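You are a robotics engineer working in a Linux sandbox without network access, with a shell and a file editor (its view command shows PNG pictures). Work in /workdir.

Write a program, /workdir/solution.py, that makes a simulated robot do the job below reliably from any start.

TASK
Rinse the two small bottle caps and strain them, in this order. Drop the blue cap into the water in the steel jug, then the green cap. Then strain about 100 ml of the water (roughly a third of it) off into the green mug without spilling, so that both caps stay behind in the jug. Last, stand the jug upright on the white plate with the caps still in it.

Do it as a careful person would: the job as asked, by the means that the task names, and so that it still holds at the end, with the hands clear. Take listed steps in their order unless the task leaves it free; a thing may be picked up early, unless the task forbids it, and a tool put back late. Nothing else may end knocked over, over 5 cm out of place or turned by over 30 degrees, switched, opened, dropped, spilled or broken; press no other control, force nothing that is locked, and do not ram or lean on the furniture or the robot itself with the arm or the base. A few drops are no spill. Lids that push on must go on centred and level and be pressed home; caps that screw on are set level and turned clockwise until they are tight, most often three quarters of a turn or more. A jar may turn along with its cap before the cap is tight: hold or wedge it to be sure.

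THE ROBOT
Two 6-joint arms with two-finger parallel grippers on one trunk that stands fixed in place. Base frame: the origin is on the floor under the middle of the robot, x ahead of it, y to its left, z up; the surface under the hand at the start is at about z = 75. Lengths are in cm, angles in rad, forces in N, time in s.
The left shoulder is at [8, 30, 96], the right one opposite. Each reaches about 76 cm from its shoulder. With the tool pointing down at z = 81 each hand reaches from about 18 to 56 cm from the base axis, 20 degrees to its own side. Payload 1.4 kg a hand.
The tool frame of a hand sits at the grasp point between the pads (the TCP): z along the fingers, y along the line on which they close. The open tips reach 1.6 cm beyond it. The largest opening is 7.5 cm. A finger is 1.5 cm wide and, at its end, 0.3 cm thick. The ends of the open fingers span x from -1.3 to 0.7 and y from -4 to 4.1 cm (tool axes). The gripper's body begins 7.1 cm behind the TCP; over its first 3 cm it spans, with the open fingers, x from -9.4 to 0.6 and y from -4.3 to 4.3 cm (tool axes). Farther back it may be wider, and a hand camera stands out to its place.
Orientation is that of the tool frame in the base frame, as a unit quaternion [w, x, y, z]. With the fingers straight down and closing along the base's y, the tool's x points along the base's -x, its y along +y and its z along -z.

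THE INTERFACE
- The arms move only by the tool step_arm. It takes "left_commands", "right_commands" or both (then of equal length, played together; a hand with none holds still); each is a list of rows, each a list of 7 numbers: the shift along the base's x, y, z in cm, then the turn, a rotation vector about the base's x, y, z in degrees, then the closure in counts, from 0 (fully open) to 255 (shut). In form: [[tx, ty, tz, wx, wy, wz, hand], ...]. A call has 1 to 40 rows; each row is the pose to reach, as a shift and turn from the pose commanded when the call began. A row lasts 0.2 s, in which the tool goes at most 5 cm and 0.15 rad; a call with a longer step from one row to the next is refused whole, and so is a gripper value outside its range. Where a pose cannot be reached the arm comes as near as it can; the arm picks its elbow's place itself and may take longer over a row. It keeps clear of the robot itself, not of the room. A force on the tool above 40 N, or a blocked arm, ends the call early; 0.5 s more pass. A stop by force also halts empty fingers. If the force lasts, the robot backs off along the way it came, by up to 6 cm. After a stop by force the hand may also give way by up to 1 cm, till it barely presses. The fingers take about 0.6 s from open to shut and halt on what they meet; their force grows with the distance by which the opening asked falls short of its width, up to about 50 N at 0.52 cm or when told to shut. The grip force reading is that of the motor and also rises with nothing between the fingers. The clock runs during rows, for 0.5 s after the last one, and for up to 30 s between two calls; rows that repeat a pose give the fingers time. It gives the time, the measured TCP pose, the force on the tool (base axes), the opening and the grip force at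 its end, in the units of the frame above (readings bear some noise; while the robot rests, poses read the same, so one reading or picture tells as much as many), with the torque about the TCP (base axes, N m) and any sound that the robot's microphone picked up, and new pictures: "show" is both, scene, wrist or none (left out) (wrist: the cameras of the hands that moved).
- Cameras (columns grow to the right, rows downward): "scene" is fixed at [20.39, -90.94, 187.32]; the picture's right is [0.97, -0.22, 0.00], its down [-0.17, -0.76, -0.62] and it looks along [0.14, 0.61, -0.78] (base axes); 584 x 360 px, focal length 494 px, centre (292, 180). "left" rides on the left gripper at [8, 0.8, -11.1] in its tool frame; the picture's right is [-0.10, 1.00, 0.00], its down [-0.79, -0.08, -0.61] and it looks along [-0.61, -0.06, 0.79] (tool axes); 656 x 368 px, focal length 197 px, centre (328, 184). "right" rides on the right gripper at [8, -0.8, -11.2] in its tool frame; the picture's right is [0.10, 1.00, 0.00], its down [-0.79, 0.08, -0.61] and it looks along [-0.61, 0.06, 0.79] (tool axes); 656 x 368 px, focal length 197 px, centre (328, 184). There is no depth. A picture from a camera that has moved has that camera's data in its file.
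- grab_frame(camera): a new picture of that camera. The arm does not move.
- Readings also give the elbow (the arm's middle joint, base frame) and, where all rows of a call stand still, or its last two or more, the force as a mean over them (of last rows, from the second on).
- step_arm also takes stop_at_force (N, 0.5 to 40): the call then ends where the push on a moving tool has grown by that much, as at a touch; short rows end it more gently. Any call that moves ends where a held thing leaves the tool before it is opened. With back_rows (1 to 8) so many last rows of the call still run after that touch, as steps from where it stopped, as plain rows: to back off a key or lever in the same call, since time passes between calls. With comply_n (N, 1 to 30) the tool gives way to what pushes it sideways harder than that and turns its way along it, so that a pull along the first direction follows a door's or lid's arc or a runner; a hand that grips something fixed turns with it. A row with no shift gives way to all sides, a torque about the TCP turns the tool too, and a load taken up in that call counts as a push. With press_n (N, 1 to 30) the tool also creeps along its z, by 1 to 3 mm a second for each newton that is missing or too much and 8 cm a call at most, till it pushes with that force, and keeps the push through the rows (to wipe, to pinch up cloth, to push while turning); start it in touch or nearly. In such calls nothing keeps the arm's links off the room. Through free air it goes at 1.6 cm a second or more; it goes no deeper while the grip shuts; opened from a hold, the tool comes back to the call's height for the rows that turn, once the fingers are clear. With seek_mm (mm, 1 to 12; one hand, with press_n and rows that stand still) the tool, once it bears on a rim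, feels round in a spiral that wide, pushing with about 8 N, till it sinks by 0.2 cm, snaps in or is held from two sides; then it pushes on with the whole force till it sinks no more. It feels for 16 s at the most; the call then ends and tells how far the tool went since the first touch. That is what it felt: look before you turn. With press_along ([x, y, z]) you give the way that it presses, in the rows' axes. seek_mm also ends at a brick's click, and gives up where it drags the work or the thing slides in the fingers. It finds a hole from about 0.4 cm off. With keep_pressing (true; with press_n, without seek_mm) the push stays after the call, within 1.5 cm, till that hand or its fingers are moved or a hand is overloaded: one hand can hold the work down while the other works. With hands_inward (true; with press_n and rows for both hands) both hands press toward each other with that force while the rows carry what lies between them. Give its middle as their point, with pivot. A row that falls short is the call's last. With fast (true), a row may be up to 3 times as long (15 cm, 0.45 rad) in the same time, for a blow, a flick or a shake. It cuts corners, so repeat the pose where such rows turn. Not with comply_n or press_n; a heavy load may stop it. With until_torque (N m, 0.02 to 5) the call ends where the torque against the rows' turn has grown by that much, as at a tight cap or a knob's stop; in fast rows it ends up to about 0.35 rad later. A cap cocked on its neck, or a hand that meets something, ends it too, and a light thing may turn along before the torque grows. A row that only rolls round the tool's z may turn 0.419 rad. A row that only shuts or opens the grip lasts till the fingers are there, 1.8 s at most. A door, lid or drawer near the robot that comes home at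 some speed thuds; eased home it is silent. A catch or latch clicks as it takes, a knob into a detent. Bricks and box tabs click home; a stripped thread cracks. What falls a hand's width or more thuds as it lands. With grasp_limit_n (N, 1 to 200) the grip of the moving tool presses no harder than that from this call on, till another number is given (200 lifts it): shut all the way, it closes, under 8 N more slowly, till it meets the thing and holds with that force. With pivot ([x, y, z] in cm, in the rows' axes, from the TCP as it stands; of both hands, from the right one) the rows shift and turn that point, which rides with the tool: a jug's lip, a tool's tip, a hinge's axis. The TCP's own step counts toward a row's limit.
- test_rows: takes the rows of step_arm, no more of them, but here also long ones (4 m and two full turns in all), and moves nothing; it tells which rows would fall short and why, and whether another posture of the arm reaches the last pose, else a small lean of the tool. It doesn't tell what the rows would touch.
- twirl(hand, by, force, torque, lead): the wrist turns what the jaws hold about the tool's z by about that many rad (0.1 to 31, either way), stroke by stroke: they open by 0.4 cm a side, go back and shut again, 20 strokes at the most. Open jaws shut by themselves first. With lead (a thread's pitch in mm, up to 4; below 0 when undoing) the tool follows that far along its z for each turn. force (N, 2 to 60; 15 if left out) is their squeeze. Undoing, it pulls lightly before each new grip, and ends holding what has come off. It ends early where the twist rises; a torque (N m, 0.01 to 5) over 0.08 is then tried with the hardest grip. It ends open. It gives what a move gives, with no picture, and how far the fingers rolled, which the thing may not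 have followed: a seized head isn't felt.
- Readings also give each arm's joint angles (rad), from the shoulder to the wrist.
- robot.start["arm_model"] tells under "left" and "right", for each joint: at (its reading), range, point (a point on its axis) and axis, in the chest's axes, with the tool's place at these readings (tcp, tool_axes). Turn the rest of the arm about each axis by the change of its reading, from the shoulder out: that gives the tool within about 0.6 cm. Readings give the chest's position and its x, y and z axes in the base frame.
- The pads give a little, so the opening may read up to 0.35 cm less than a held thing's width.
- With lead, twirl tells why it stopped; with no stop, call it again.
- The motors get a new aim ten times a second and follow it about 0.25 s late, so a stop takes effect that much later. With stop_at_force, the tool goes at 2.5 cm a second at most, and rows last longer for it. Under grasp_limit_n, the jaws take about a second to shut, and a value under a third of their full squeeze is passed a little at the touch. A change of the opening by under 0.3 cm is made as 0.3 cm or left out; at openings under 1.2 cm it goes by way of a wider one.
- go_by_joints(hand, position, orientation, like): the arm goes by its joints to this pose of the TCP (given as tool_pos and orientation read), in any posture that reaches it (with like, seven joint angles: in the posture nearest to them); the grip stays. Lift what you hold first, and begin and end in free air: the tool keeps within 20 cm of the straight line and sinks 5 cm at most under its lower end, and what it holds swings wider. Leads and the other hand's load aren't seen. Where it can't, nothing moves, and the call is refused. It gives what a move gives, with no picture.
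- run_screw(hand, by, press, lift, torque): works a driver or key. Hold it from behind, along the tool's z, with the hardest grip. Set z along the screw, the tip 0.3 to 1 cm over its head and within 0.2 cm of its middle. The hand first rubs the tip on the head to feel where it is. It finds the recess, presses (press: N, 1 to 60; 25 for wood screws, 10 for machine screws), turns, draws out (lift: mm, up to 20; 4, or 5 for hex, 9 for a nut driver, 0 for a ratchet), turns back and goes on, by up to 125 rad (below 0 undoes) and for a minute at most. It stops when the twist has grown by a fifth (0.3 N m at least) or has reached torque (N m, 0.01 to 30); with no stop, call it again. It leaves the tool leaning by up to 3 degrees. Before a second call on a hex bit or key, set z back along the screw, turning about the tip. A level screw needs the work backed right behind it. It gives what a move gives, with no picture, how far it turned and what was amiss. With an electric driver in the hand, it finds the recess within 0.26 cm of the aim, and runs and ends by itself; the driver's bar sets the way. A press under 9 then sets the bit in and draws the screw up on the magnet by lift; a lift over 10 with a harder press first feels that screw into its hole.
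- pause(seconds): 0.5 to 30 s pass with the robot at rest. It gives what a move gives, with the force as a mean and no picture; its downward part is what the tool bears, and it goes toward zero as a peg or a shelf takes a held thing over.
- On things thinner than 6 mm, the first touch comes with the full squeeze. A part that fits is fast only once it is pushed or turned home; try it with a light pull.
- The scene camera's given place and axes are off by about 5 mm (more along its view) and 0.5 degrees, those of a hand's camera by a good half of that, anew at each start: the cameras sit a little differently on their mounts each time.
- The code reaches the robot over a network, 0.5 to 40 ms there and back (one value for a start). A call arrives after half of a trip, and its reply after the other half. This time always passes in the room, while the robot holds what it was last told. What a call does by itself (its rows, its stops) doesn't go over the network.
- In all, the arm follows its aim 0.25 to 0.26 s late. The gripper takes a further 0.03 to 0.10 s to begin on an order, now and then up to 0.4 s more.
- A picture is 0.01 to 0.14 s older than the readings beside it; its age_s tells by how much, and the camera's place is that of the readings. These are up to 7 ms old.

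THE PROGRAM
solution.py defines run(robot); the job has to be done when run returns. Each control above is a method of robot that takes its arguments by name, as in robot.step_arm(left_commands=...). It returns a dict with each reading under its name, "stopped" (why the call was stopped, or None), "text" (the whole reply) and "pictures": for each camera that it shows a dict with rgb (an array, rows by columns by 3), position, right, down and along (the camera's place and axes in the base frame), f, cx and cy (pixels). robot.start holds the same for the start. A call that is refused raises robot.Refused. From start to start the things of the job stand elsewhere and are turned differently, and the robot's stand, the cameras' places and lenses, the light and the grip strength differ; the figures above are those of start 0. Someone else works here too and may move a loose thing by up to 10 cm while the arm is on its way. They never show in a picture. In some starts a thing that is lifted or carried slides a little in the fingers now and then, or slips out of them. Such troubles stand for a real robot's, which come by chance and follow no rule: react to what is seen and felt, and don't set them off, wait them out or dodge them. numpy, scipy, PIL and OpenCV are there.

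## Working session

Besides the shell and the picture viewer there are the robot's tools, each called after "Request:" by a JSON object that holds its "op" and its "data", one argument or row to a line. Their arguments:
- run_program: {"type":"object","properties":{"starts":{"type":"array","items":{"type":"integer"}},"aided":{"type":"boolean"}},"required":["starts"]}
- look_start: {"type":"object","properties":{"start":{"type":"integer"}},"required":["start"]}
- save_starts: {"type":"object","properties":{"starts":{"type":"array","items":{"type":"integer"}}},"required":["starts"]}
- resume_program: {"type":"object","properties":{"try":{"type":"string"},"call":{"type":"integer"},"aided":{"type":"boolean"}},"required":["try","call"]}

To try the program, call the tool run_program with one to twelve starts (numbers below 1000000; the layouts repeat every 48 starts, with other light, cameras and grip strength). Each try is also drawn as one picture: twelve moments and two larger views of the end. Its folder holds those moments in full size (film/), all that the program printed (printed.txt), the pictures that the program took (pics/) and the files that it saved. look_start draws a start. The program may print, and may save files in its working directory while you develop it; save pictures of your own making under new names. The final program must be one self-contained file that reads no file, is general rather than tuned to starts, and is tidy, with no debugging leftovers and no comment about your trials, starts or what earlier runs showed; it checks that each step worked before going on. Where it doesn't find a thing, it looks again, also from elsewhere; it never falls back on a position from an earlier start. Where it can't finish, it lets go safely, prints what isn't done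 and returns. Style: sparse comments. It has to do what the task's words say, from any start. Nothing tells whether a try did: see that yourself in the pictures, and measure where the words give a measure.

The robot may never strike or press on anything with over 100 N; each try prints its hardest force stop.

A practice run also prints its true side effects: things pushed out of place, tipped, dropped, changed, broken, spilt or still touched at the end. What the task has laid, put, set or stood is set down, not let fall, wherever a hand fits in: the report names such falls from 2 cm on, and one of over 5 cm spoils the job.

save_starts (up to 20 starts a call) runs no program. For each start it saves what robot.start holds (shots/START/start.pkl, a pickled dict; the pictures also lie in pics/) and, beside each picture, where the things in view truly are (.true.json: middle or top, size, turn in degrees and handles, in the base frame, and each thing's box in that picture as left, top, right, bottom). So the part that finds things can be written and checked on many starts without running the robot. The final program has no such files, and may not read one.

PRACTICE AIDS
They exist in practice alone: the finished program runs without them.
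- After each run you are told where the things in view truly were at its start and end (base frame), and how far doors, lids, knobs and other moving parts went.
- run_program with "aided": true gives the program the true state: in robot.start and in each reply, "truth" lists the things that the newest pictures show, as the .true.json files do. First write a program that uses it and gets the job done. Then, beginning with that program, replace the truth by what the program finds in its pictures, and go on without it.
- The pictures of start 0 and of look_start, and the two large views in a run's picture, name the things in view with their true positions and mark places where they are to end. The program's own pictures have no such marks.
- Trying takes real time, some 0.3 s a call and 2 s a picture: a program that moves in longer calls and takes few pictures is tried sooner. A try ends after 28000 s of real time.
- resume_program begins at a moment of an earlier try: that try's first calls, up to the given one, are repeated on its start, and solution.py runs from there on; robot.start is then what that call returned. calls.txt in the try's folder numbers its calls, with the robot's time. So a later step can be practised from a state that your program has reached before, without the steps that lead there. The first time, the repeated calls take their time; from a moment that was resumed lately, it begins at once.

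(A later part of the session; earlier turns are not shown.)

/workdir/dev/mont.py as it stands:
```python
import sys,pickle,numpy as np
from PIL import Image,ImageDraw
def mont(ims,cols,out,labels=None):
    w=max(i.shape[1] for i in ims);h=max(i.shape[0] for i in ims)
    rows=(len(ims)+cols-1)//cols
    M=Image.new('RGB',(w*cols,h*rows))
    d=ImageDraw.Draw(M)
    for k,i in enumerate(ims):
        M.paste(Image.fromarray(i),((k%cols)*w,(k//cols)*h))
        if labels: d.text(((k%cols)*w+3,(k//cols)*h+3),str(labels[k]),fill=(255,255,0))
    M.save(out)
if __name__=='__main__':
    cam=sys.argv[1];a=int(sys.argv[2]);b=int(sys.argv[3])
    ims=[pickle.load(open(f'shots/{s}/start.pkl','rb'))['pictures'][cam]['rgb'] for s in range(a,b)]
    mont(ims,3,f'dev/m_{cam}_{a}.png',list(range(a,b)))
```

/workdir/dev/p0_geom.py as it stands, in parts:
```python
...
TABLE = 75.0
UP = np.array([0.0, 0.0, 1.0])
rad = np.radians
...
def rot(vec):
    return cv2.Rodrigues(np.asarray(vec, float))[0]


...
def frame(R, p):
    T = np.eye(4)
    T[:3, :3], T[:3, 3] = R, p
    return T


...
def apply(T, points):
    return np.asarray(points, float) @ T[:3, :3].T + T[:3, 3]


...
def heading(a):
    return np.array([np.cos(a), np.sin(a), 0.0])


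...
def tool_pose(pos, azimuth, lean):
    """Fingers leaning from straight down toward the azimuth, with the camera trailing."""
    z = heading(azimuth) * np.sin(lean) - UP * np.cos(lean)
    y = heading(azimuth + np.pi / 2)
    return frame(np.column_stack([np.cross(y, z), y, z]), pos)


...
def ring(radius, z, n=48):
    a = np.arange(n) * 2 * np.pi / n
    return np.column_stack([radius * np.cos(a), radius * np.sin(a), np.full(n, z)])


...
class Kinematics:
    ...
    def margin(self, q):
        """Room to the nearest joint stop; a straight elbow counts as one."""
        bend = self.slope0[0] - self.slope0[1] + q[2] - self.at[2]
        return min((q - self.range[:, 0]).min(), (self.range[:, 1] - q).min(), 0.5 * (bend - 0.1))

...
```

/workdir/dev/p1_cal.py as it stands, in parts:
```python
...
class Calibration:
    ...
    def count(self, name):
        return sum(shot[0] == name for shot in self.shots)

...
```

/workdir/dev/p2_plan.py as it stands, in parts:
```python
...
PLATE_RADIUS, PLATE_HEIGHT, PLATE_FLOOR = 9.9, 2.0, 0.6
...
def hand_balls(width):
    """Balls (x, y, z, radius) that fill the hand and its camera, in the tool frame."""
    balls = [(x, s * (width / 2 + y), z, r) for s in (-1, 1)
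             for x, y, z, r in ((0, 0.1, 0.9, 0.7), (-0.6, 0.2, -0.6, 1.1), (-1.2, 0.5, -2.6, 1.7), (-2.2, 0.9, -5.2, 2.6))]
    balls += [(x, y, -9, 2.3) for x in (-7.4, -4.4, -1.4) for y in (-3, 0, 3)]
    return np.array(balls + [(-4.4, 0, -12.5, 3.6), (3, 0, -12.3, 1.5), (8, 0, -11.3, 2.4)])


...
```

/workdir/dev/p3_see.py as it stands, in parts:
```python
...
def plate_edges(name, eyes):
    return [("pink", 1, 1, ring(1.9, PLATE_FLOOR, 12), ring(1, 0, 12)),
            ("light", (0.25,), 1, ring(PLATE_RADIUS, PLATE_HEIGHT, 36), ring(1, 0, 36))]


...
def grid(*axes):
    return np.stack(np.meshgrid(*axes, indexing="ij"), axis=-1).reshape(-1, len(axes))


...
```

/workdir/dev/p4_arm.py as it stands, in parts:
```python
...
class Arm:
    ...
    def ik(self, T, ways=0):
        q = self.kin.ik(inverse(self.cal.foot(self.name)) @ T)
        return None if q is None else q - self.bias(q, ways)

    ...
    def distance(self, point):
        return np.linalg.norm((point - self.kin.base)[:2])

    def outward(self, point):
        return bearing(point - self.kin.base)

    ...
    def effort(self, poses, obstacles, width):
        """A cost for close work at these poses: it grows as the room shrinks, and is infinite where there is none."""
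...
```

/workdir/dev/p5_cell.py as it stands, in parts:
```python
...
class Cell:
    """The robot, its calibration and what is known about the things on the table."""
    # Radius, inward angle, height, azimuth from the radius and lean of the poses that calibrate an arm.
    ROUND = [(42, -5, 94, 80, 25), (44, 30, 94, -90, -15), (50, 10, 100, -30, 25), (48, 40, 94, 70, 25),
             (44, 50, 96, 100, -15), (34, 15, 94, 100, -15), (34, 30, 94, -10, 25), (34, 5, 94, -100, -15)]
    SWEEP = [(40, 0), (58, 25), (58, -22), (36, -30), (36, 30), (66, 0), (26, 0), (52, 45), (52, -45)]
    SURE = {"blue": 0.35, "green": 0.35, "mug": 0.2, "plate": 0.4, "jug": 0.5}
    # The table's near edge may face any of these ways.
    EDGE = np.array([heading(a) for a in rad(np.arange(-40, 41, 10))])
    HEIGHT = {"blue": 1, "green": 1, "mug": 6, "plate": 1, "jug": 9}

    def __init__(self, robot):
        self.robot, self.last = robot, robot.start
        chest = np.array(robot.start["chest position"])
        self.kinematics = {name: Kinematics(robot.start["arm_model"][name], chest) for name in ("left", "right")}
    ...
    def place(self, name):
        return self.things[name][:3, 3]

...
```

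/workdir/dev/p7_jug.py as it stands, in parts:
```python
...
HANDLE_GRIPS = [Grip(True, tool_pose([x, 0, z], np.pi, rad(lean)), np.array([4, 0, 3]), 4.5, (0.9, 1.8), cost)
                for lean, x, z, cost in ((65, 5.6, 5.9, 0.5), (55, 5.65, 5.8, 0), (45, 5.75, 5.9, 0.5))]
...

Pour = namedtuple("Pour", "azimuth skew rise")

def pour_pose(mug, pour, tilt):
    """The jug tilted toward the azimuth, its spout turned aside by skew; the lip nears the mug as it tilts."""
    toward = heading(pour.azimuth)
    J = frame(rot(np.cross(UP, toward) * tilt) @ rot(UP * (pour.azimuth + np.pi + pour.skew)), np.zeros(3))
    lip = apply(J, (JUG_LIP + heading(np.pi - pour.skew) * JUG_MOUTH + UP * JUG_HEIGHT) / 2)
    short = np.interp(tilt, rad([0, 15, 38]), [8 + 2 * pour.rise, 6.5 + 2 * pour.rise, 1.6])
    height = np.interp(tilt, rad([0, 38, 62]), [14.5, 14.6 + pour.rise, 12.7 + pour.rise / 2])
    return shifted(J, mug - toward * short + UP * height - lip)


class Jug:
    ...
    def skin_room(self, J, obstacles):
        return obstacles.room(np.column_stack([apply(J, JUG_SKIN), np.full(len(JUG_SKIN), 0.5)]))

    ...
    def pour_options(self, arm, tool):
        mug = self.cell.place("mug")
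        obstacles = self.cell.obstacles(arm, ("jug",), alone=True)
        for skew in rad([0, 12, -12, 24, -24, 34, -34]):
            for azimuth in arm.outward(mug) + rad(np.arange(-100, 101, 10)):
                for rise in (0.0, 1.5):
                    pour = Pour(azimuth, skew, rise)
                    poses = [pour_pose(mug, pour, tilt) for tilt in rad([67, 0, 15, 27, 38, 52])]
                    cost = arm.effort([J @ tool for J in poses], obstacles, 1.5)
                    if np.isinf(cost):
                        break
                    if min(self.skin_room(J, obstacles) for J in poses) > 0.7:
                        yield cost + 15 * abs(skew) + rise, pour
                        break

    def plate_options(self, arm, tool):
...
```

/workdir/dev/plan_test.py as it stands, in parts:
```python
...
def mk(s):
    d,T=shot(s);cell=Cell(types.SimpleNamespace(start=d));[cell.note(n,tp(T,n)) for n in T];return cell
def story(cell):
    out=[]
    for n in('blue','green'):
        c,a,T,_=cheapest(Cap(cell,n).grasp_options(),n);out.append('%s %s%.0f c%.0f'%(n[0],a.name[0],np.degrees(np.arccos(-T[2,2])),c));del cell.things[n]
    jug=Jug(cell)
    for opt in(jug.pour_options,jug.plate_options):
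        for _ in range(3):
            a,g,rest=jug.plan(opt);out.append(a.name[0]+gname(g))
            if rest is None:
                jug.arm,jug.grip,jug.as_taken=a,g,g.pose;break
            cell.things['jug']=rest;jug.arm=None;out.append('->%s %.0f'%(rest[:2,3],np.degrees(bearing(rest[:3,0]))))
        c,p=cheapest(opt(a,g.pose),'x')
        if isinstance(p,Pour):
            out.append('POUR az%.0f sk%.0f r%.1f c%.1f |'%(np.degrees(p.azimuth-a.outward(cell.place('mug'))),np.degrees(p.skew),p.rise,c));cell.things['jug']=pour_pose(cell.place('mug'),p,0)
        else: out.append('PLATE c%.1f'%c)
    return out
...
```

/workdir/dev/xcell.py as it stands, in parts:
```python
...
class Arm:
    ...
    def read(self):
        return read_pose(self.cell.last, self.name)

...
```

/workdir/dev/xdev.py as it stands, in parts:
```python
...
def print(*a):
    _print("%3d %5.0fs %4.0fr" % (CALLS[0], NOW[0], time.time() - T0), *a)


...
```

```bash
cd /workdir; cat dev/lib.py; (timeout 560 python3 dev/plan_test.py "range(0,18)" > /tmp/a.txt &  timeout 560 python3 dev/plan_test.py "range(18,36)" > /tmp/b.txt; wait); cat /tmp/a.txt /tmp/b.txt
```

```text
import glob,os,pickle,json,sys,time
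_d=os.path.dirname(os.path.abspath(__file__))
for _f in sorted(glob.glob(_d+'/p[0-9]_*.py')): exec(compile(open(_f).read(),_f,'exec'),globals())
np.set_printoptions(precision=2,suppress=True,linewidth=170)
sys.path.insert(0,_d)
from mont import mont
def pose_of(reply, hand):
    w, x, y, z = reply[hand + "_orientation"]
    return frame(Rotation.from_quat([x, y, z, w]).as_matrix(), reply[hand + "_tool_pos"])
def shot(s):
    d=pickle.load(open(f'{_d}/../shots/{s}/start.pkl','rb'));T={}
    for c in ['scene','right','left']:
        for t in json.load(open(f'{_d}/../shots/{s}/pics/000_{c}.true.json'))['things']:
            n={3.2:'blue',2.7:'green',11.6:'mug',12.5:'jug',20.0:'plate'}[t['size'][0]];T[n]=t
    return d,T
def kins(S): return {h:Kinematics(S['arm_model'][h],np.array(S['chest position'])) for h in('left','right')}
from PIL import Image
def pics(run):
    d=glob.glob(f'{_d}/../runs/{int(run):03d}_*')[0];out=[]
    for f in sorted(glob.glob(d+'/pics/*.png')):
        p=json.load(open(f[:-4]+'.json'));p['rgb']=np.array(Image.open(f).convert('RGB'));n,c=os.path.basename(f)[:-4].split('_');out.append((int(n),c,p))
    return out
def mkview(t):
    v=View.__new__(View);v.rgb=t[0].astype(np.float32);v.pose,v.f,v.centre,v.free=t[1:5];v.hand=t[5];v.truth=t[6] if len(t)>6 else None;v.cache={};return v
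def load(run,start=None):
    d=sorted(glob.glob(f'{_d}/../runs/{int(run):03d}_start{"*" if start is None else start}'))[0]
    L=pickle.load(open(d+'/log.pkl','rb'));return L[0] if isinstance(L,tuple) else L
def view(e):
    v=View.__new__(View);v.rgb=(cv2.imdecode(e['jpg'],1) if 'jpg' in e else e['rgb']).astype(np.float32);v.pose,v.f,v.centre=e['pose'],e['f'],e['centre']
    v.free=e['free'] if e['free'].ndim==2 else np.unpackbits(e['free'])[:v.rgb.shape[0]*v.rgb.shape[1]].reshape(v.rgb.shape[:2]);v.cache={};return v
def crop(v,p,half=60,s=4,g=1.6,marks=()):
    u=v.pixels(p);im=cv2.getRectSubPix(v.rgb,(2*half,2*half),tuple(map(float,u)))
    im=np.clip(cv2.resize(im,None,fx=s,fy=s,interpolation=cv2.INTER_CUBIC)*g,0,255).astype(np.uint8)
    for P,c in marks:
        for x in (v.pixels(P)-u+half)*s-0.5: cv2.circle(im,tuple(int(a) for a in np.clip(x,-9,9999)),1,c,-1)
    return im
0 b r0 c4 g r0 c3 rR20@-101 ->[ 40. -20.] -120 rH55@0 POUR az-50 sk0 r0.0 c0.0 | rH55@0 PLATE c0.0 4s
1 b r0 c5 g r0 c3 rH55@0 POUR az50 sk0 r0.0 c0.0 | rH55@0 PLATE c0.0 3s
2 b l0 c5 g l0 c5 lR20@-69 ->[52. 16.] -120 rH65@0 POUR az-70 sk12 r0.0 c3.1 | rH65@0 ->[48.  0.] 160 lH55@0 PLATE c0.0 4s
3 b l0 c7 g r0 c8 rR35@-101 ->[56.  0.] -120 rH65@0 POUR az-70 sk12 r0.0 c3.1 | rH65@0 ->[52. -8.] 140 lH55@0 PLATE c0.0 3s
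4 b r0 c6 g r0 c4 rR20@-69 ->[ 40. -12.] -100 rH65@0 POUR az-50 sk0 r0.0 c0.0 | rH65@0 PLATE c0.0 4s
5 b l0 c5 g r0 c4 rR20@-76 ->[44. -8.] 160 rH55@0 POUR az-50 sk0 r0.0 c0.0 | rH55@0 PLATE c0.0 4s
6 b l0 c5 g l0 c6 rH55@0 POUR az-70 sk12 r0.0 c3.1 | rH55@0 ->[44. -4.] 160 lH55@0 PLATE c0.0 3s
7 b l0 c6 g r0 c4 rR20@69 ->[ 48. -12.] 140 rH65@0 POUR az20 sk0 r0.0 c0.1 | rH65@0 PLATE c0.0 4s
8 b l0 c5 g l0 c3 lR20@-101 ->[44. 24.] -120 lH55@0 POUR az-70 sk12 r0.0 c3.1 | lH55@0 PLATE c0.0 4s
9 b l0 c4 g r45 c11 lR20@-101 ->[40. 12.] -140 rH55@0 POUR az50 sk0 r0.0 c0.0 | rH55@0 PLATE c0.0 4s
10 b l0 c4 g l0 c4 lR20@-101 ->[40. 12.] -100 rH65@0 POUR az30 sk0 r0.0 c0.0 | rH65@0 ->[48.  8.] -140 lH55@0 PLATE c0.0 5s
11 b l0 c5 g r0 c5 lR20@-119 ->[44.  4.] -80 rH65@0 POUR az70 sk-34 r0.0 c8.9 | rH65@0 PLATE c0.0 2s
12 b l0 c5 g l0 c6 lR20@-69 ->[48.  8.] -120 rH55@0 POUR az-70 sk12 r0.0 c3.1 | rH55@0 ->[44.  0.] 160 lH55@0 PLATE c0.0 4s
13 b l0 c6 g r0 c7 lH55@0 ->[52.  0.] 160 rH65@0 POUR az-60 sk12 r0.0 c4.3 | rH65@0 ->[48. -4.] 160 lH55@0 PLATE c0.0 4s
14 b l0 c3 g l0 c5 lR20@-119 ->[44. 12.] -100 rH65@0 POUR az-50 sk0 r0.0 c0.0 | rH65@0 ->[44. -4.] 160 lH55@0 PLATE c0.0 5s
15 b l0 c4 g l0 c5 rH65@0 POUR az30 sk0 r0.0 c0.0 | rH65@0 ->[48.  4.] -140 lH55@0 PLATE c0.0 3s
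16 b l0 c6 g r0 c7 lR20@-119 ->[44.  4.] -100 rH55@0 POUR az-70 sk12 r0.0 c3.1 | rH55@0 ->[44. -4.] 160 lH55@0 PLATE c0.0 3s
17 b l0 c3 g l0 c4 lH55@0 ->[44. 12.] 100 lH65@0 POUR az-60 sk12 r0.0 c3.6 | lH65@0 PLATE c0.0 4s
18 b l0 c7 g r0 c4 rR20@-101 ->[44.  0.] -120 rH65@0 POUR az30 sk0 r0.0 c0.0 | rH65@0 PLATE c0.0 5s
19 b l0 c5 g r0 c4 lR20@-94 ->[44.  0.] -120 rH65@0 POUR az20 sk0 r0.0 c1.8 | rH65@0 ->[52.  0.] -160 lH55@0 PLATE c0.0 5s
20 b r45 c12 g r0 c7 rH55@0 POUR az-80 sk34 r0.0 c8.9 | rH55@0 ->[ 60. -12.] 140 lH65@0 PLATE c0.1 1s
21 b l0 c5 g r0 c4 rH55@0 POUR az60 sk0 r0.0 c0.0 | rH55@0 ->[ 48. -12.] 180 lH55@0 PLATE c0.0 3s
22 b l0 c7 g r0 c7 rH45@0 POUR az80 sk-12 r0.0 c3.2 | rH45@0 ->[ 56. -12.] 180 lH55@0 PLATE c0.0 2s
23 b l0 c6 g l0 c5 rH65@0 POUR az-70 sk12 r0.0 c3.1 | rH65@0 ->[48.  0.] 160 lH55@0 PLATE c0.0 2s
24 b l0 c4 g l0 c6 rH55@0 POUR az-70 sk12 r0.0 c3.1 | rH55@0 ->[44.  4.] 160 lH55@0 PLATE c0.0 3s
25 b l0 c5 g r0 c5 rR20@69 ->[44. -8.] 140 rH55@0 POUR az60 sk0 r0.0 c0.0 | rH55@0 PLATE c0.0 4s
26 b l0 c5 g r0 c6 lR20@-119 ->[44.  8.] -100 rH65@0 POUR az20 sk0 r0.0 c0.6 | rH65@0 PLATE c0.1 5s
27 b l0 c4 g l0 c5 lR20@-69 ->[48.  8.] -120 rH55@0 POUR az-70 sk12 r0.0 c3.1 | rH55@0 ->[48. -4.] 140 lH55@0 PLATE c0.0 4s
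28 b l0 c6 g r0 c6 rR20@69 ->[48. -8.] 140 rH55@0 POUR az-70 sk12 r0.0 c3.1 | rH55@0 ->[48. -8.] 140 lH55@0 PLATE c0.0 4s
29 b r0 c6 g r0 c5 rH65@0 POUR az-50 sk0 r0.0 c0.0 | rH65@0 PLATE c0.0 2s
30 b l30 c10 g r15 c8 lH55@0 ->[60. -4.] 160 rH65@0 POUR az-70 sk24 r0.0 c6.3 | rH65@0 ->[ 60. -12.] 140 lH65@0 PLATE c0.0 2s
31 b r0 c6 g r0 c4 lH55@0 ->[ 48. -12.] 140 rH65@0 POUR az-20 sk0 r0.0 c0.3 | rH65@0 PLATE c0.0 4s
32 b l0 c7 g r15 c6 rH65@0 POUR az-50 sk0 r0.0 c0.0 | rH65@0 PLATE c1.8 3s
33 b r15 c6 g r0 c4 rR20@-101 ->[44. -8.] -140 rH55@0 POUR az-50 sk0 r0.0 c0.0 | rH55@0 PLATE c0.2 4s
34 b l0 c6 g r0 c7 rR20@-69 ->[ 44. -12.] -100 rH65@0 POUR az20 sk0 r0.0 c1.1 | rH65@0 ->[ 52. -16.] 180 lH55@0 PLATE c0.0 5s
35 b l0 c4 g l0 c5 lH55@0 ->[48.  8.] 160 rH65@0 POUR az30 sk0 r0.0 c0.0 | rH65@0 ->[48.  0.] 180 lH55@0 PLATE c0.0 4s
```

```bash
cd /workdir; cp -r dev dev_bak_020 2>/dev/null; rm -f dev_bak_020/*.pkl dev_bak_020/*.png; python3 - <<'E'
import re
def sub(f,a,b):
    s=open(f).read(); assert s.count(a)==1,(f,a,s.count(a)); open(f,'w').write(s.replace(a,b))
sub('dev/p3_see.py','''[("pink", 1, 1, ring(1.9, PLATE_FLOOR, 12), ring(1, 0, 12)),''','''[("pink", 1, 0.6, ring(2.4, PLATE_FLOOR, 12), ring(2.5, 0, 12)),''')
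sub('dev/p5_cell.py','"plate": 0.4','"plate": 0.5')
f='dev/p7_jug.py'
sub(f,'''Pour = namedtuple("Pour", "azimuth skew rise")''','''Pour = namedtuple("Pour", "azimuth swing skew rise")''')
sub(f,'''    """The jug tilted toward the azimuth, its spout turned aside by skew; the lip nears the mug as it tilts."""
    toward = heading(pour.azimuth)
    J = frame(rot(np.cross(UP, toward) * tilt) @ rot(UP * (pour.azimuth + np.pi + pour.skew)), np.zeros(3))
''','''    """The jug tilted toward the azimuth, its spout turned aside by skew. As it tilts, it swings in toward the mug."""
    azimuth = pour.azimuth + np.interp(tilt, rad([0, 38]), [pour.swing, 0])
    toward = heading(azimuth)
    J = frame(rot(np.cross(UP, toward) * tilt) @ rot(UP * (azimuth + np.pi + pour.skew)), np.zeros(3))
''')
sub(f,'''        for skew in rad([0, 12, -12, 24, -24, 34, -34]):
            for azimuth in arm.outward(mug) + rad(np.arange(-100, 101, 10)):
                for rise in (0.0, 1.5):
                    pour = Pour(azimuth, skew, rise)
                    poses = [pour_pose(mug, pour, tilt) for tilt in rad([67, 0, 15, 27, 38, 52])]
                    cost = arm.effort([J @ tool for J in poses], obstacles, 1.5)
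                    if np.isinf(cost):
                        break
                    if min(self.skin_room(J, obstacles) for J in poses) > 0.7:
                        yield cost + 15 * abs(skew) + rise, pour
                        break
''','''        least = np.inf
        for skew in rad([0, 8, -8, 16, -16, 24, -24, 34, -34]):
            for rise, share, turn in grid([0, 1.5], [0, 0.25, 0.5], rad(np.arange(-140, 141, 10))):
                pour = Pour(arm.outward(mug) + turn, -share * turn, skew, rise)
                cost = 85 * skew ** 2 + rise + abs(pour.swing)
                if cost < least:
                    poses = [pour_pose(mug, pour, tilt) for tilt in rad([67, 0, 38, 15, 27, 52])]
                    cost += arm.effort([J @ tool for J in poses], obstacles, 1.5)
                    if cost < least and min(self.skin_room(J, obstacles) for J in poses) > 0.7:
                        least = cost
                        yield cost, pour
''')
sub('dev/plan_test.py',"'POUR az%.0f sk%.0f r%.1f c%.1f |'%(np.degrees(p.azimuth-a.outward(cell.place('mug'))),","'POUR d%.0f az%.0f sw%.0f sk%.0f r%.1f c%.1f |'%(a.distance(cell.place('mug')),np.degrees(p.azimuth-a.outward(cell.place('mug'))),np.degrees(p.swing),")
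E
(timeout 560 python3 dev/plan_test.py "range(0,18)" > /tmp/a.txt &  timeout 560 python3 dev/plan_test.py "range(18,36)" > /tmp/b.txt; wait); cat /tmp/a.txt /tmp/b.txt
```

```text
0 b r0 c4 g r0 c3 rR20@-101 ->[ 40. -20.] -120 rH55@0 POUR d41 az-50 sw0 sk0 r0.0 c0.0 | rH55@0 PLATE c0.0 5s
1 b r0 c5 g r0 c3 rH55@0 POUR d40 az50 sw-0 sk0 r0.0 c0.0 | rH55@0 PLATE c0.0 3s
2 b l0 c5 g l0 c5 lR20@-69 ->[52. 16.] -120 rH55@0 POUR d55 az-70 sw0 sk16 r0.0 c6.6 | rH55@0 ->[48.  0.] 160 lH55@0 PLATE c0.0 7s
3 b l0 c7 g r0 c8 lR35@-69 ->[52.  0.] -100 rH55@0 POUR d54 az-70 sw0 sk16 r0.0 c6.6 | rH55@0 ->[52. -8.] 140 lH55@0 PLATE c0.0 6s
4 b r0 c6 g r0 c4 rR20@-69 ->[ 40. -12.] -100 rH55@0 POUR d44 az80 sw-20 sk0 r0.0 c0.3 | rH55@0 PLATE c0.0 5s
5 b l0 c5 g r0 c4 rR20@-76 ->[44. -8.] 160 rH55@0 POUR d41 az-50 sw0 sk0 r0.0 c0.0 | rH55@0 PLATE c0.0 5s
6 b l0 c5 g l0 c6 rH55@0 POUR d47 az-70 sw0 sk8 r0.0 c1.7 | rH55@0 ->[44. -4.] 160 lH55@0 PLATE c0.0 4s
7 b l0 c6 g r0 c4 rR20@69 ->[ 48. -12.] 140 rH65@0 POUR d47 az20 sw-0 sk0 r0.0 c0.1 | rH65@0 PLATE c0.0 6s
8 b l0 c5 g l0 c3 lR20@-101 ->[44. 24.] -140 lH65@0 POUR d51 az-50 sw0 sk8 r0.0 c1.7 | lH65@0 PLATE c0.0 5s
9 b l0 c4 g r45 c11 lR20@-101 ->[40. 12.] -140 rH55@0 POUR d40 az50 sw-0 sk0 r0.0 c0.0 | rH55@0 PLATE c0.0 3s
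10 b l0 c4 g l0 c4 lR20@-101 ->[40. 12.] -100 rH55@0 POUR d44 az80 sw-20 sk0 r0.0 c0.3 | rH55@0 ->[44.  4.] -160 lH55@0 PLATE c0.0 5s
11 b l0 c5 g r0 c5 lR20@-119 ->[44.  4.] -80 rH65@0 POUR d64 az70 sw-0 sk-34 r0.0 c29.9 | rH65@0 PLATE c0.0 9s
12 b l0 c5 g l0 c6 lR20@-69 ->[48.  8.] -120 rH55@0 POUR d49 az-70 sw0 sk8 r0.0 c1.7 | rH55@0 ->[44.  0.] 160 lH55@0 PLATE c0.0 6s
13 b l0 c6 g r0 c7 lH55@0 ->[52.  0.] 160 rH55@0 POUR d55 az-70 sw0 sk16 r0.0 c6.7 | rH55@0 ->[48. -4.] 140 lH55@0 PLATE c0.0 7s
14 b l0 c3 g l0 c5 lR20@-119 ->[44. 12.] -100 rH65@0 POUR d46 az-50 sw0 sk0 r0.0 c0.0 | rH65@0 ->[44. -4.] 160 lH55@0 PLATE c0.0 6s
15 b l0 c4 g l0 c5 rH55@0 POUR d44 az-80 sw20 sk0 r0.0 c0.3 | rH55@0 ->[44. -4.] 160 lH55@0 PLATE c0.0 4s
16 b l0 c6 g r0 c7 lR20@-119 ->[44.  4.] -100 rH65@0 POUR d52 az-60 sw0 sk8 r0.0 c1.9 | rH65@0 ->[48.  0.] 160 lH55@0 PLATE c0.0 7s
17 b l0 c3 g l0 c4 lH55@0 POUR d55 az-70 sw0 sk16 r0.0 c6.6 | lH55@0 PLATE c0.0 3s
18 b l0 c7 g r0 c4 rR20@-101 ->[44.  0.] -120 rH65@0 POUR d47 az30 sw-0 sk0 r0.0 c0.0 | rH65@0 PLATE c0.0 7s
19 b l0 c5 g r0 c4 lR20@-94 ->[44.  0.] -120 rH55@0 POUR d49 az-70 sw0 sk8 r0.0 c1.7 | rH55@0 ->[44. -4.] 160 lH55@0 PLATE c0.0 7s
20 b r45 c12 g r0 c7 rH55@0 POUR d62 az-80 sw0 sk34 r0.0 c29.9 | rH55@0 ->[ 60. -12.] 140 lH65@0 PLATE c0.1 5s
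21 b l0 c5 g r0 c4 rH55@0 POUR d42 az60 sw-0 sk0 r0.0 c0.0 | rH55@0 ->[ 48. -12.] 180 lH55@0 PLATE c0.0 3s
22 b l0 c7 g r0 c7 rH55@0 POUR d51 az80 sw-20 sk-8 r0.0 c2.0 | rH55@0 ->[ 48. -12.] 180 lH55@0 PLATE c0.0 4s
23 b l0 c6 g l0 c5 rH55@0 POUR d54 az-70 sw0 sk16 r0.0 c6.6 | rH55@0 ->[48.  0.] 160 lH55@0 PLATE c0.0 4s
24 b l0 c4 g l0 c6 rH55@0 POUR d48 az-70 sw0 sk8 r0.0 c1.7 | rH55@0 ->[44.  4.] 160 lH55@0 PLATE c0.0 3s
25 b l0 c5 g r0 c5 rR20@69 ->[44. -8.] 140 rH55@0 POUR d42 az60 sw-0 sk0 r0.0 c0.0 | rH55@0 PLATE c0.0 6s
26 b l0 c5 g r0 c6 lR20@-119 ->[44.  8.] -100 rH65@0 POUR d48 az20 sw-0 sk0 r0.0 c0.6 | rH65@0 PLATE c0.1 7s
27 b l0 c4 g l0 c5 lR20@-69 ->[48.  8.] -120 rH55@0 POUR d51 az80 sw-20 sk-8 r0.0 c2.0 | rH55@0 ->[44. -8.] -160 lH55@0 PLATE c0.0 7s
28 b l0 c6 g r0 c6 rR20@69 ->[48. -8.] 140 rH55@0 POUR d49 az-70 sw0 sk8 r0.0 c1.7 | rH55@0 ->[48. -8.] 140 lH55@0 PLATE c0.0 7s
29 b r0 c6 g r0 c5 rH55@0 POUR d44 az-80 sw20 sk0 r0.0 c0.3 | rH55@0 PLATE c0.0 3s
30 b l30 c10 g r15 c8 lH55@0 ->[60. -4.] 160 rH65@0 POUR d60 az-70 sw0 sk24 r0.0 c15.0 | rH65@0 ->[ 60. -12.] 140 lH65@0 PLATE c0.0 8s
31 b r0 c6 g r0 c4 lH55@0 ->[ 48. -12.] 140 rH65@0 POUR d48 az-20 sw0 sk0 r0.0 c0.3 | rH65@0 PLATE c0.0 6s
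32 b l0 c7 g r15 c6 rH55@0 POUR d44 az80 sw-20 sk0 r0.0 c0.3 | rH55@0 ->[ 52. -12.] 180 lH55@0 PLATE c0.0 4s
33 b r15 c6 g r0 c4 rR20@-101 ->[44. -8.] -140 rH55@0 POUR d40 az-50 sw0 sk0 r0.0 c0.0 | rH55@0 PLATE c0.2 6s
34 b l0 c6 g r0 c7 rR20@-69 ->[ 44. -12.] -100 rH65@0 POUR d48 az20 sw-0 sk0 r0.0 c1.1 | rH65@0 ->[ 52. -16.] 180 lH55@0 PLATE c0.0 8s
35 b l0 c4 g l0 c5 lH55@0 ->[48.  8.] 160 rH65@0 POUR d45 az30 sw-0 sk0 r0.0 c0.0 | rH65@0 ->[48.  0.] 180 lH55@0 PLATE c0.0 6s
```

```bash
cd /workdir; cat > dev/t69.py <<'E'
import sys;sys.path.insert(0,'dev')
from plan_test import *
cell=mk(2);arm=cell.arms['right']
print(np.degrees(arm.kin.range).T, arm.kin.length, arm.kin.shoulder, arm.kin.wrist)
for d in (48,55,62):
  mug=arm.kin.base+heading(0.3)*d+UP*TABLE
  for lean,x,z in((65,5.6,5.9),(75,5.6,6.5),(85,5.6,7)):
    tool=tool_pose([x,0,z],np.pi,rad(lean))
    row=[]
    for az in range(0,131,10):
        q=arm.ik(pour_pose(mug,Pour(0.3+rad(az),0,0,0),rad(65))@tool)
        row.append(np.nan if q is None else np.degrees(arm.kin.margin(q)))
    print(d,lean,np.round(row))
q=arm.ik(pour_pose(arm.kin.base+heading(0.3)*55+UP*TABLE,Pour(0.3+rad(60),0,0,0),rad(65))@HANDLE_GRIPS[0].pose);print(np.degrees(q))
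E
python3 dev/t69.py
```

```text
[[-148.  -88.    2.  -88.    2. -118.]
 [ 173.  118.  175.   88.  178.  118.]] [26.39 25.23  7.41] [ 2.   96.02] [ -4.4   -0.   -16.63]
48 65 [11. 11. 10. 10.  8.  7.  5.  2. -2. -8. nan nan nan nan]
48 75 [25. 24. 23. 21. 18. 14. 10.  4. -4. nan nan nan nan nan]
48 85 [37. 36. 35. 32. 27. 21. 14.  5. -7. nan nan nan nan nan]
55 65 [nan nan nan nan nan nan nan nan nan nan nan nan nan nan]
55 75 [13. 12. 10.  6. -2. nan nan nan nan nan nan nan nan nan]
55 85 [25. 24. 22. 19. 15.  5. nan nan nan nan nan nan nan nan]
62 65 [nan nan nan nan nan nan nan nan nan nan nan nan nan nan]
62 75 [nan nan nan nan nan nan nan nan nan nan nan nan nan nan]
62 85 [nan nan nan nan nan nan nan nan nan nan nan nan nan nan]AttributeError: 'NoneType' object has no attribute 'degrees'

The above exception was the direct cause of the following exception:

Traceback (most recent call last):
  File "/workdir/dev/t69.py", line 14, in <module>
    q=arm.ik(pour_pose(arm.kin.base+heading(0.3)*55+UP*TABLE,Pour(0.3+rad(60),0,0,0),rad(65))@HANDLE_GRIPS[0].pose);print(np.degrees(q))
                                                                                                                          ~~~~~~~~~~^^^
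TypeError: loop of ufunc does not support argument 0 of type NoneType which has no callable degrees method
```

```bash
cd /workdir; cat > dev/t69.py <<'E'
import sys;sys.path.insert(0,'dev')
from plan_test import *
cell=mk(2);arm=cell.arms['right']
hand=hand_balls(4.5)
for lean,x,z in((45,5.75,5.9),(55,5.65,5.8),(65,5.6,5.9),(72,5.5,6.8),(80,5.4,7.9),(88,5.3,9.0)):
    tool=tool_pose([x,0,z],np.pi,rad(lean))
    low=(apply(tool,hand[:,:3])[:,2]-hand[:,3]).min()
    body=apply(tool,[[-9.4,0,-7.1],[-9.4,0,-10.1]])[:,2]
    row=[]
    for d in (48,52,55,58,60,62,64,67):
        mug=arm.kin.base+heading(0.3)*d+UP*TABLE
        for sk in range(0,50,2):
            ok=[az for az in range(0,131,10) for q in [arm.ik(pour_pose(mug,Pour(0.3+rad(az),0,-rad(sk),0),rad(67))@tool)] if q is not None and arm.kin.margin(q)>0.08]
            if ok: break
        row.append((d,sk,ok[:1]))
    print(lean,'low %.1f'%low,body,row)
E
python3 dev/t69.py; grep -n "lean\|H[0-9]" runs/*/printed.txt | grep -v "plan " | head -30; ls runs
```

```text
45 low 4.6 [17.57 19.69] [(48, 0, [100]), (52, 6, [100]), (55, 14, [100]), (58, 20, [110]), (60, 26, [100]), (62, 30, [110]), (64, 36, [100]), (67, 44, [100])]
55 low 3.3 [17.57 19.29] [(48, 2, [90]), (52, 8, [100]), (55, 16, [70]), (58, 22, [70]), (60, 26, [80]), (62, 30, [80]), (64, 34, [90]), (67, 42, [80])]
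65 low 1.0 [17.42 18.69] [(48, 0, [0]), (52, 8, [30]), (55, 12, [50]), (58, 18, [60]), (60, 22, [70]), (62, 28, [60]), (64, 32, [70]), (67, 38, [70])]
72 low 0.3 [17.93 18.86] [(48, 0, [0]), (52, 0, [0]), (55, 8, [30]), (58, 16, [40]), (60, 20, [50]), (62, 24, [60]), (64, 30, [60]), (67, 36, [60])]
80 low -0.4 [18.39 18.91] [(48, 0, [0]), (52, 0, [0]), (55, 0, [0]), (58, 10, [30]), (60, 16, [40]), (62, 22, [40]), (64, 26, [50]), (67, 32, [60])]
88 low -1.0 [18.64 18.75] [(48, 0, [0]), (52, 0, [0]), (55, 0, [0]), (58, 0, [0]), (60, 10, [20]), (62, 16, [40]), (64, 22, [40]), (67, 30, [50])]
runs/011_start6/printed.txt:4: 46   132s   23r ---- left rim lean 20 at -101
runs/011_start6/printed.txt:18: 72   170s   94r ---- right rim lean 35 at -101
runs/011_start6/printed.txt:38:105   236s  221r ---- right handle lean 75 at 0
runs/011_start6/printed.txt:59:140   305s  326r ---- left handle lean 55 at 0
002_start1
004_start6
005_start6
006_start23
006_start6
007_start6
008_start6
009_start6
010_start6
011_start6
012_start6
013_start6
014_start11
014_start2
014_start20
014_start9
015_start9
016_start9
017_start2
018_start9
019_start2
020_start11
020_start2
020_start20
020_start9
```

```bash
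cd /workdir; ls runs/020_start20 runs/020_start20/film; grep -il "spil" -r runs --include=*.txt --include=*.json | head; grep -v "find\|near\|look\|steps" runs/020_start20/printed.txt | sed -n 1,200p | cut -c1-170
```

```text
runs/020_start20:
calls.txt
film
film.png
log.pkl
pics
printed.txt
s1.pkl
s2.pkl
s9.pkl
solution.py

runs/020_start20/film:
00_0s.png
01_36s.png
02_90s.png
03_138s.png
04_189s.png
05_240s.png
06_323s.png
07_404s.png
08_465s.png
09_515s.png
10_594s.png
11_640s.png
 40   119s  211r >> Cell  study jug
 42   126s  223r >> Cell  study mug
 44   131s  234r >> Cell  study plate
 48   148s  259r == dumped s1 at call 48
 49   148s  261r >> Cap blue pick
 61   178s  308r    shut right 3.08 12.1
 62   180s  313r    off right [ 0.05  0.17 -0.64] 0.2 deg load 0.00
 62   180s  313r >> Cap blue drop
 71   190s  339r >> Cap blue in_jug
 71   190s  339r >> Cell  study jug
 73   196s  352r    inside [27] blue 2.2 [62.3, -4.3, 76.0]
 74   196s  355r >> Cap green pick
 79   207s  376r    off right [0.25 0.03 0.69] 0.9 deg load 0.00
 85   216s  393r    shut right 2.67 10.5
 86   218s  399r    off right [-0.27 -0.08 -0.62] 0.3 deg load 0.00
 86   218s  399r >> Cap green drop
 91   224s  415r    off right [0.29 0.15 1.13] 1.6 deg load 0.00
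 95   229s  425r >> Cap green in_jug
 95   229s  425r >> Cell  study jug
 97   235s  439r    inside [34] green 1.6 [65.3, -3.2, 76.8]
 97   235s  439r >> Cell  study jug
 99   238s  448r    inside [35] green 1.2 [65.3, -3.2, 76.8]
100   238s  452r == dumped s2 at call 100
100   238s  452r >> Jug  strain
101   238s  454r >> Cell  study jug
103   243s  464r plan pour_options right handle lean 55 at 0 None 0.5s
103   243s  464r >> Jug  take right
111   257s  503r    shut right 1.22 52.8
112   257s  504r    hang 41 seen 0.0 droop 0.0 tilt 0.1 true 0 [-0.51 -0.82  0.15]
115   261s  524r    hang 42 seen -3.6 droop -3.6 tilt 3.5 true 1 [-0.53 -0.66  0.6 ]
115   261s  524r >> Jug  carry
116   261s  526r    hang 43 seen -3.6 droop -3.6 tilt 3.5 true 1 [-0.53 -0.66  0.6 ]
118   264s  540r    hang 44 seen -3.8 droop -3.6 tilt 0.5 true 4 [-0.39 -0.6   0.6 ]
120   267s  559r    hang 45 seen -3.6 droop -3.6 tilt 0.7 true 4 [-0.53 -0.79  0.45]
122   268s  565r    hang 46 seen -3.6 droop -3.6 tilt 0.3 true 3 [-0.54 -0.81  0.47]
123   268s  566r    hang 47 seen -3.6 droop -3.6 tilt 0.3 true 3 [-0.54 -0.81  0.37]
124   268s  567r >> Jug  tip
124   268s  567r tip az -80 skew 34 rise 0.0 water 345 keep 250
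125   272s  596r    off right [ 0.    0.04 -0.79] 0.8 deg load 0.48
126   272s  598r    hang 49 seen -3.7 droop -3.6 tilt 31.4 true 35 [-0.61 -1.04  0.43]
131   276s  642r    hang 50 seen -3.7 droop -3.6 tilt 37.9 true 41 [-0.59 -1.08  0.4 ]
134   281s  688r    hang 52 seen -3.7 droop -3.6 tilt 51.7 true 55 [-0.57 -1.18  0.29]
137   286s  743r    hang 53 seen -3.7 droop -3.6 tilt 55.3 true 58 [-0.51 -1.2   0.29]
139   292s  788r    off right [-0.02  0.23  0.77] 0.8 deg load 0.48
140   292s  790r    hang 54 seen -3.7 droop -3.6 tilt 20.1 true 23 [-0.53 -0.92  0.52]
144   296s  819r    hang 55 seen -3.6 droop -3.6 tilt 0.3 true 3 [-0.51 -0.8   0.54]
144   296s  819r >> Jug  measure
144   296s  820r >> Jug  put_down
145   296s  822r    hang 56 seen -3.6 droop -3.6 tilt 0.3 true 3 [-0.51 -0.8   0.54]
145   296s  822r >> Jug  carry
146   296s  824r    hang 57 seen -3.6 droop -3.6 tilt 0.3 true 3 [-0.51 -0.8   0.54]
148   298s  831r    hang 58 seen -3.8 droop -3.6 tilt 0.4 true 4 [-0.52 -0.74  0.53]
149   298s  833r    hang 59 seen -3.8 droop -3.6 tilt 0.4 true 4 [-0.52 -0.74  0.53]
149   298s  833r >> Jug  set_down
150   299s  838r    off right [0.12 0.   0.74] 0.7 deg load 0.48
151   299s  839r    hang 60 seen -3.0 droop -3.6 tilt 0.7 true 3 [-0.49 -0.8   0.45]
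154   304s  858r    off right [ 0.27 -0.19  0.4 ] 1.6 deg load 0.00
156   308s  871r    off right [-0.14 -0.18 -0.98] 1.1 deg load 0.00
157   309s  874r    after set_down true [59.1, -10.1, 80.5] yaw 142.0 tilt 0 (call 157) | believed [ 58.58 -10.81  80.5 ] yaw 140 tilt 0.0 None
157   309s  874r >> Cell  study mug
163   322s  910r MUG 28 kept 251 sum 279
164   322s  913r >> Cell  study jug
166   326s  921r plan pour_options right handle lean 65 at 0 None 0.4s
166   326s  921r >> Jug  take right
174   341s  957r    shut right 1.24 53.1
175   341s  959r    hang 68 seen 0.0 droop 0.0 tilt 0.2 true 0 [-0.69 -0.56  0.06]
178   345s  979r    hang 69 seen -0.1 droop 0.0 tilt 0.7 true 1 [-0.72 -0.78  0.1 ]
178   345s  979r >> Jug  carry
179   345s  981r    hang 70 seen -0.1 droop 0.0 tilt 0.7 true 1 [-0.72 -0.78  0.1 ]
181   346s  987r    hang 71 seen 3.5 droop 3.5 tilt 3.8 true 3 [-0.8  -0.66  0.09]
184   348s  995r    hang 72 seen 3.5 droop 3.5 tilt 0.2 true 1 [-0.81 -0.63  0.06]
185   348s  997r    hang 73 seen 3.5 droop 3.5 tilt 0.2 true 1 [-0.81 -0.63  0.06]
186   348s  998r >> Jug  tip
186   348s  998r tip az -70 skew 24 rise 0.0 water 251 keep 183
188   353s 1028r    hang 75 seen 3.1 droop 3.5 tilt 41.3 true 41 [-0.89 -0.87  0.26]
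191   356s 1051r    hang 76 seen 3.1 droop 3.5 tilt 48.1 true 48 [-1.07 -0.75  0.09]
194   360s 1094r    hang 78 seen 3.0 droop 3.5 tilt 59.8 true 59 [-1.   -0.84  0.16]
198   366s 1151r    hang 79 seen 2.9 droop 3.5 tilt 62.7 true 62 [-0.99 -0.8   0.26]
201   372s 1199r    hang 80 seen 3.1 droop 3.5 tilt 20.5 true 20 [-0.88 -0.72  0.09]
203   375s 1217r    hang 81 seen 3.5 droop 3.5 tilt 0.4 true 1 [-0.83 -0.72 -0.02]
203   375s 1217r >> Jug  measure
203   375s 1218r >> Jug  put_down
204   375s 1221r    hang 82 seen 3.5 droop 3.5 tilt 0.4 true 1 [-0.83 -0.72 -0.02]
204   375s 1221r >> Jug  carry
205   375s 1223r    hang 83 seen 3.5 droop 3.5 tilt 0.4 true 1 [-0.83 -0.72 -0.02]
207   376s 1230r    hang 84 seen 3.6 droop 3.5 tilt 0.7 true 1 [-0.83 -0.58 -0.05]
210   378s 1238r    hang 85 seen 3.7 droop 3.5 tilt 0.1 true 1 [-0.74 -0.69  0.14]
210   378s 1238r >> Jug  set_down
212   380s 1245r    hang 86 seen 3.1 droop 3.5 tilt 2.2 true 2 [-0.8  -0.63  0.  ]
218   390s 1282r    after set_down true [59.5, -14.4, 80.5] yaw 140.0 tilt 0 (call 218) | believed [ 58.58 -14.81  80.5 ] yaw 140 tilt 0.0 None
218   390s 1282r >> Cell  study mug
224   403s 1323r MUG 77 kept 183 sum 260
225   403s 1326r >> Cell  study jug
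227   407s 1338r plan pour_options right handle lean 55 at 0 None 0.5s
227   407s 1338r >> Jug  take right
236   423s 1385r    shut right 1.19 52.9
237   423s 1386r    hang 94 seen 0.0 droop 0.0 tilt 0.1 true 0 [-0.57 -0.6   0.03]
240   427s 1407r    hang 95 seen 1.1 droop 0.0 tilt 0.4 true 0 [-0.72 -0.65  0.1 ]
240   427s 1407r >> Jug  carry
241   427s 1408r    hang 96 seen 1.1 droop 0.0 tilt 0.4 true 0 [-0.72 -0.65  0.1 ]
243   429s 1417r    hang 97 seen 5.4 droop 5.4 tilt 5.5 true 4 [-0.87 -0.51  0.04]
246   431s 1429r    hang 98 seen 5.5 droop 5.4 tilt 0.3 true 1 [-0.89 -0.43 -0.04]
247   431s 1430r    hang 99 seen 5.5 droop 5.4 tilt 0.3 true 1 [-0.89 -0.43 -0.04]
248   431s 1432r >> Jug  tip
248   431s 1432r tip az -80 skew 34 rise 0.0 water 183 keep 161
249   437s 1471r    off right [0.16 0.25 0.57] 0.9 deg load 0.40
250   437s 1473r    hang 101 seen 5.2 droop 5.4 tilt 50.3 true 49 [-0.89 -0.71  0.35]
255   441s 1506r    hang 102 seen 5.1 droop 5.4 tilt 56.8 true 56 [-0.93 -0.68  0.32]
258   444s 1528r    hang 104 seen 5.1 droop 5.4 tilt 61.9 true 61 [-0.92 -0.8   0.3 ]
262   449s 1577r    hang 105 seen 5.0 droop 5.4 tilt 65.0 true 64 [-0.98 -0.74  0.32]
265   456s 1639r    hang 106 seen 5.3 droop 5.4 tilt 20.3 true 19 [-0.85 -0.57  0.16]
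267   458s 1660r    hang 107 seen 5.5 droop 5.4 tilt 0.4 true 1 [-0.83 -0.49 -0.04]
267   458s 1660r >> Jug  measure
267   458s 1660r >> Jug  put_down
268   458s 1663r    hang 108 seen 5.5 droop 5.4 tilt 0.4 true 1 [-0.83 -0.49 -0.04]
268   458s 1664r >> Jug  carry
269   458s 1666r    hang 109 seen 5.5 droop 5.4 tilt 0.4 true 1 [-0.83 -0.49 -0.04]
271   460s 1676r    hang 110 seen 6.0 droop 5.4 tilt 0.3 true 1 [-0.8  -0.49  0.07]
272   460s 1678r    hang 111 seen 6.0 droop 5.4 tilt 0.3 true 1 [-0.8  -0.49  0.07]
272   460s 1678r >> Jug  set_down
274   462s 1688r    hang 112 seen 5.8 droop 5.4 tilt 0.4 true 1 [-0.76 -0.57 -0.06]
282   474s 1745r    after set_down true [59.5, -14.6, 80.5] yaw 140.0 tilt 0 (call 282) | believed [ 58.58 -14.81  80.5 ] yaw 140 tilt 0.0 None
282   474s 1745r >> Cell  study mug
288   487s 1792r MUG 87 kept 162 sum 250
289   487s 1796r >> Cell  study jug
291   491s 1808r plan pour_options right handle lean 65 at 0 None 0.5s
291   491s 1808r >> Jug  take right
299   507s 1853r    shut right 1.24 52.6
300   507s 1856r    hang 120 seen 0.0 droop 0.0 tilt 0.0 true 0 [-0.58 -0.68  0.  ]
305   513s 1879r    hang 121 seen 0.6 droop 0.0 tilt 0.4 true 0 [-0.69 -0.72 -0.06]
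305   513s 1879r >> Jug  carry
306   513s 1881r    hang 122 seen 0.6 droop 0.0 tilt 0.4 true 0 [-0.69 -0.72 -0.06]
308   514s 1889r    hang 123 seen 0.5 droop 0.0 tilt 0.3 true 0 [-0.69 -0.74  0.01]
309   514s 1890r    hang 124 seen 0.5 droop 0.0 tilt 0.3 true 0 [-0.69 -0.74  0.01]
310   514s 1891r    hang 125 seen 0.5 droop 0.0 tilt 0.3 true 0 [-0.69 -0.74  0.01]
311   514s 1892r >> Jug  tip
311   514s 1892r tip az -70 skew 24 rise 0.0 water 162 keep 150
313   520s 1933r    hang 127 seen -0.1 droop 0.0 tilt 52.2 true 52 [-0.87 -0.85  0.17]
318   525s 1965r    hang 128 seen -0.2 droop 0.0 tilt 58.9 true 59 [-0.69 -0.91  0.2 ]
321   527s 1983r    hang 130 seen -0.2 droop 0.0 tilt 63.3 true 63 [-0.73 -0.82  0.27]
327   534s 2035r    hang 131 seen -0.3 droop 0.0 tilt 66.2 true 66 [-0.48 -0.73  0.21]
330   541s 2072r    hang 132 seen -0.2 droop 0.0 tilt 20.3 true 20 [-0.79 -0.67  0.09]
332   544s 2088r    hang 133 seen 0.4 droop 0.0 tilt 0.2 true 0 [-0.68 -0.67  0.03]
332   544s 2088r >> Jug  measure
332   544s 2088r >> Jug  put_down
333   544s 2090r    hang 134 seen 0.4 droop 0.0 tilt 0.2 true 0 [-0.68 -0.67  0.03]
333   544s 2090r >> Jug  carry
334   544s 2092r    hang 135 seen 0.4 droop 0.0 tilt 0.2 true 0 [-0.68 -0.67  0.03]
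336   546s 2099r    hang 136 seen 0.2 droop 0.0 tilt 0.2 true 0 [-0.76 -0.67 -0.05]
337   546s 2100r    hang 137 seen 0.2 droop 0.0 tilt 0.2 true 0 [-0.76 -0.67 -0.05]
337   546s 2100r >> Jug  set_down
339   547s 2108r    hang 138 seen 0.1 droop 0.0 tilt 0.6 true 1 [-0.63 -0.68  0.03]
345   557s 2143r    after set_down true [59.2, -10.2, 80.5] yaw 140.0 tilt 0 (call 345) | believed [ 58.58 -10.81  80.5 ] yaw 140 tilt 0.0 None
345   557s 2143r >> Cell  study mug
351   572s 2179r MUG 130 kept 153 sum 282
351   572s 2179r about 130 ml are in the mug
351   572s 2179r >> Jug  serve
352   572s 2182r >> Cell  study jug
354   576s 2190r plan plate_options left handle lean 65 at 0 None 0.1s
355   584s 2204r >> Jug  take left
362   598s 2236r    shut left 1.24 53.5
363   598s 2238r    hang 146 seen 0.0 droop 0.0 tilt 0.3 true 0 [-0.59 -0.61  0.05]
364   600s 2246r    off left [-0.05  0.11 -0.73] 0.5 deg load 0.35
365   602s 2253r    off left [-0.09  0.27 -0.54] 0.8 deg load 0.35
367   603s 2257r    hang 147 seen 0.0 droop 0.0 tilt 0.8 true 1 [-0.59 -0.42 -0.09]
367   603s 2257r >> Jug  carry
368   603s 2258r    hang 148 seen 0.1 droop 0.0 tilt 0.8 true 1 [-0.59 -0.42 -0.09]
369   606s 2269r    off left [ 0.16 -0.42  1.42] 1.7 deg load 0.35
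370   606s 2270r    hang 149 seen 0.9 droop 0.0 tilt 1.7 true 2 [-0.47 -0.77 -0.08]
372   609s 2285r    hang 150 seen 4.8 droop 4.8 tilt 5.0 true 5 [-0.33 -0.79 -0.18]
373   611s 2290r    off left [-0.27  0.07 -1.54] 1.6 deg load 0.35
375   612s 2295r    hang 151 seen 5.0 droop 4.8 tilt 0.1 true 1 [-0.45 -0.95 -0.23]
376   612s 2296r >> Jug  set_down
377   613s 2302r    off left [ 0.12 -0.06  1.35] 1.0 deg load 0.35
378   613s 2303r    hang 153 seen 5.5 droop 4.8 tilt 1.0 true 1 [-0.37 -0.92 -0.09]
383   622s 2330r    off left [-0.   -0.15 -0.9 ] 0.3 deg load 0.00
384   624s 2332r    after set_down true [80.9, 25.5, 81.1] yaw 177.0 tilt 0 (call 384) | believed [80.5  24.63 81.1 ] yaw 176 tilt 0.0 None
384   624s 2332r >> Cell  study jug
388   640s 2358r done
388   640s 2358r == dumped s9 at call 388
```

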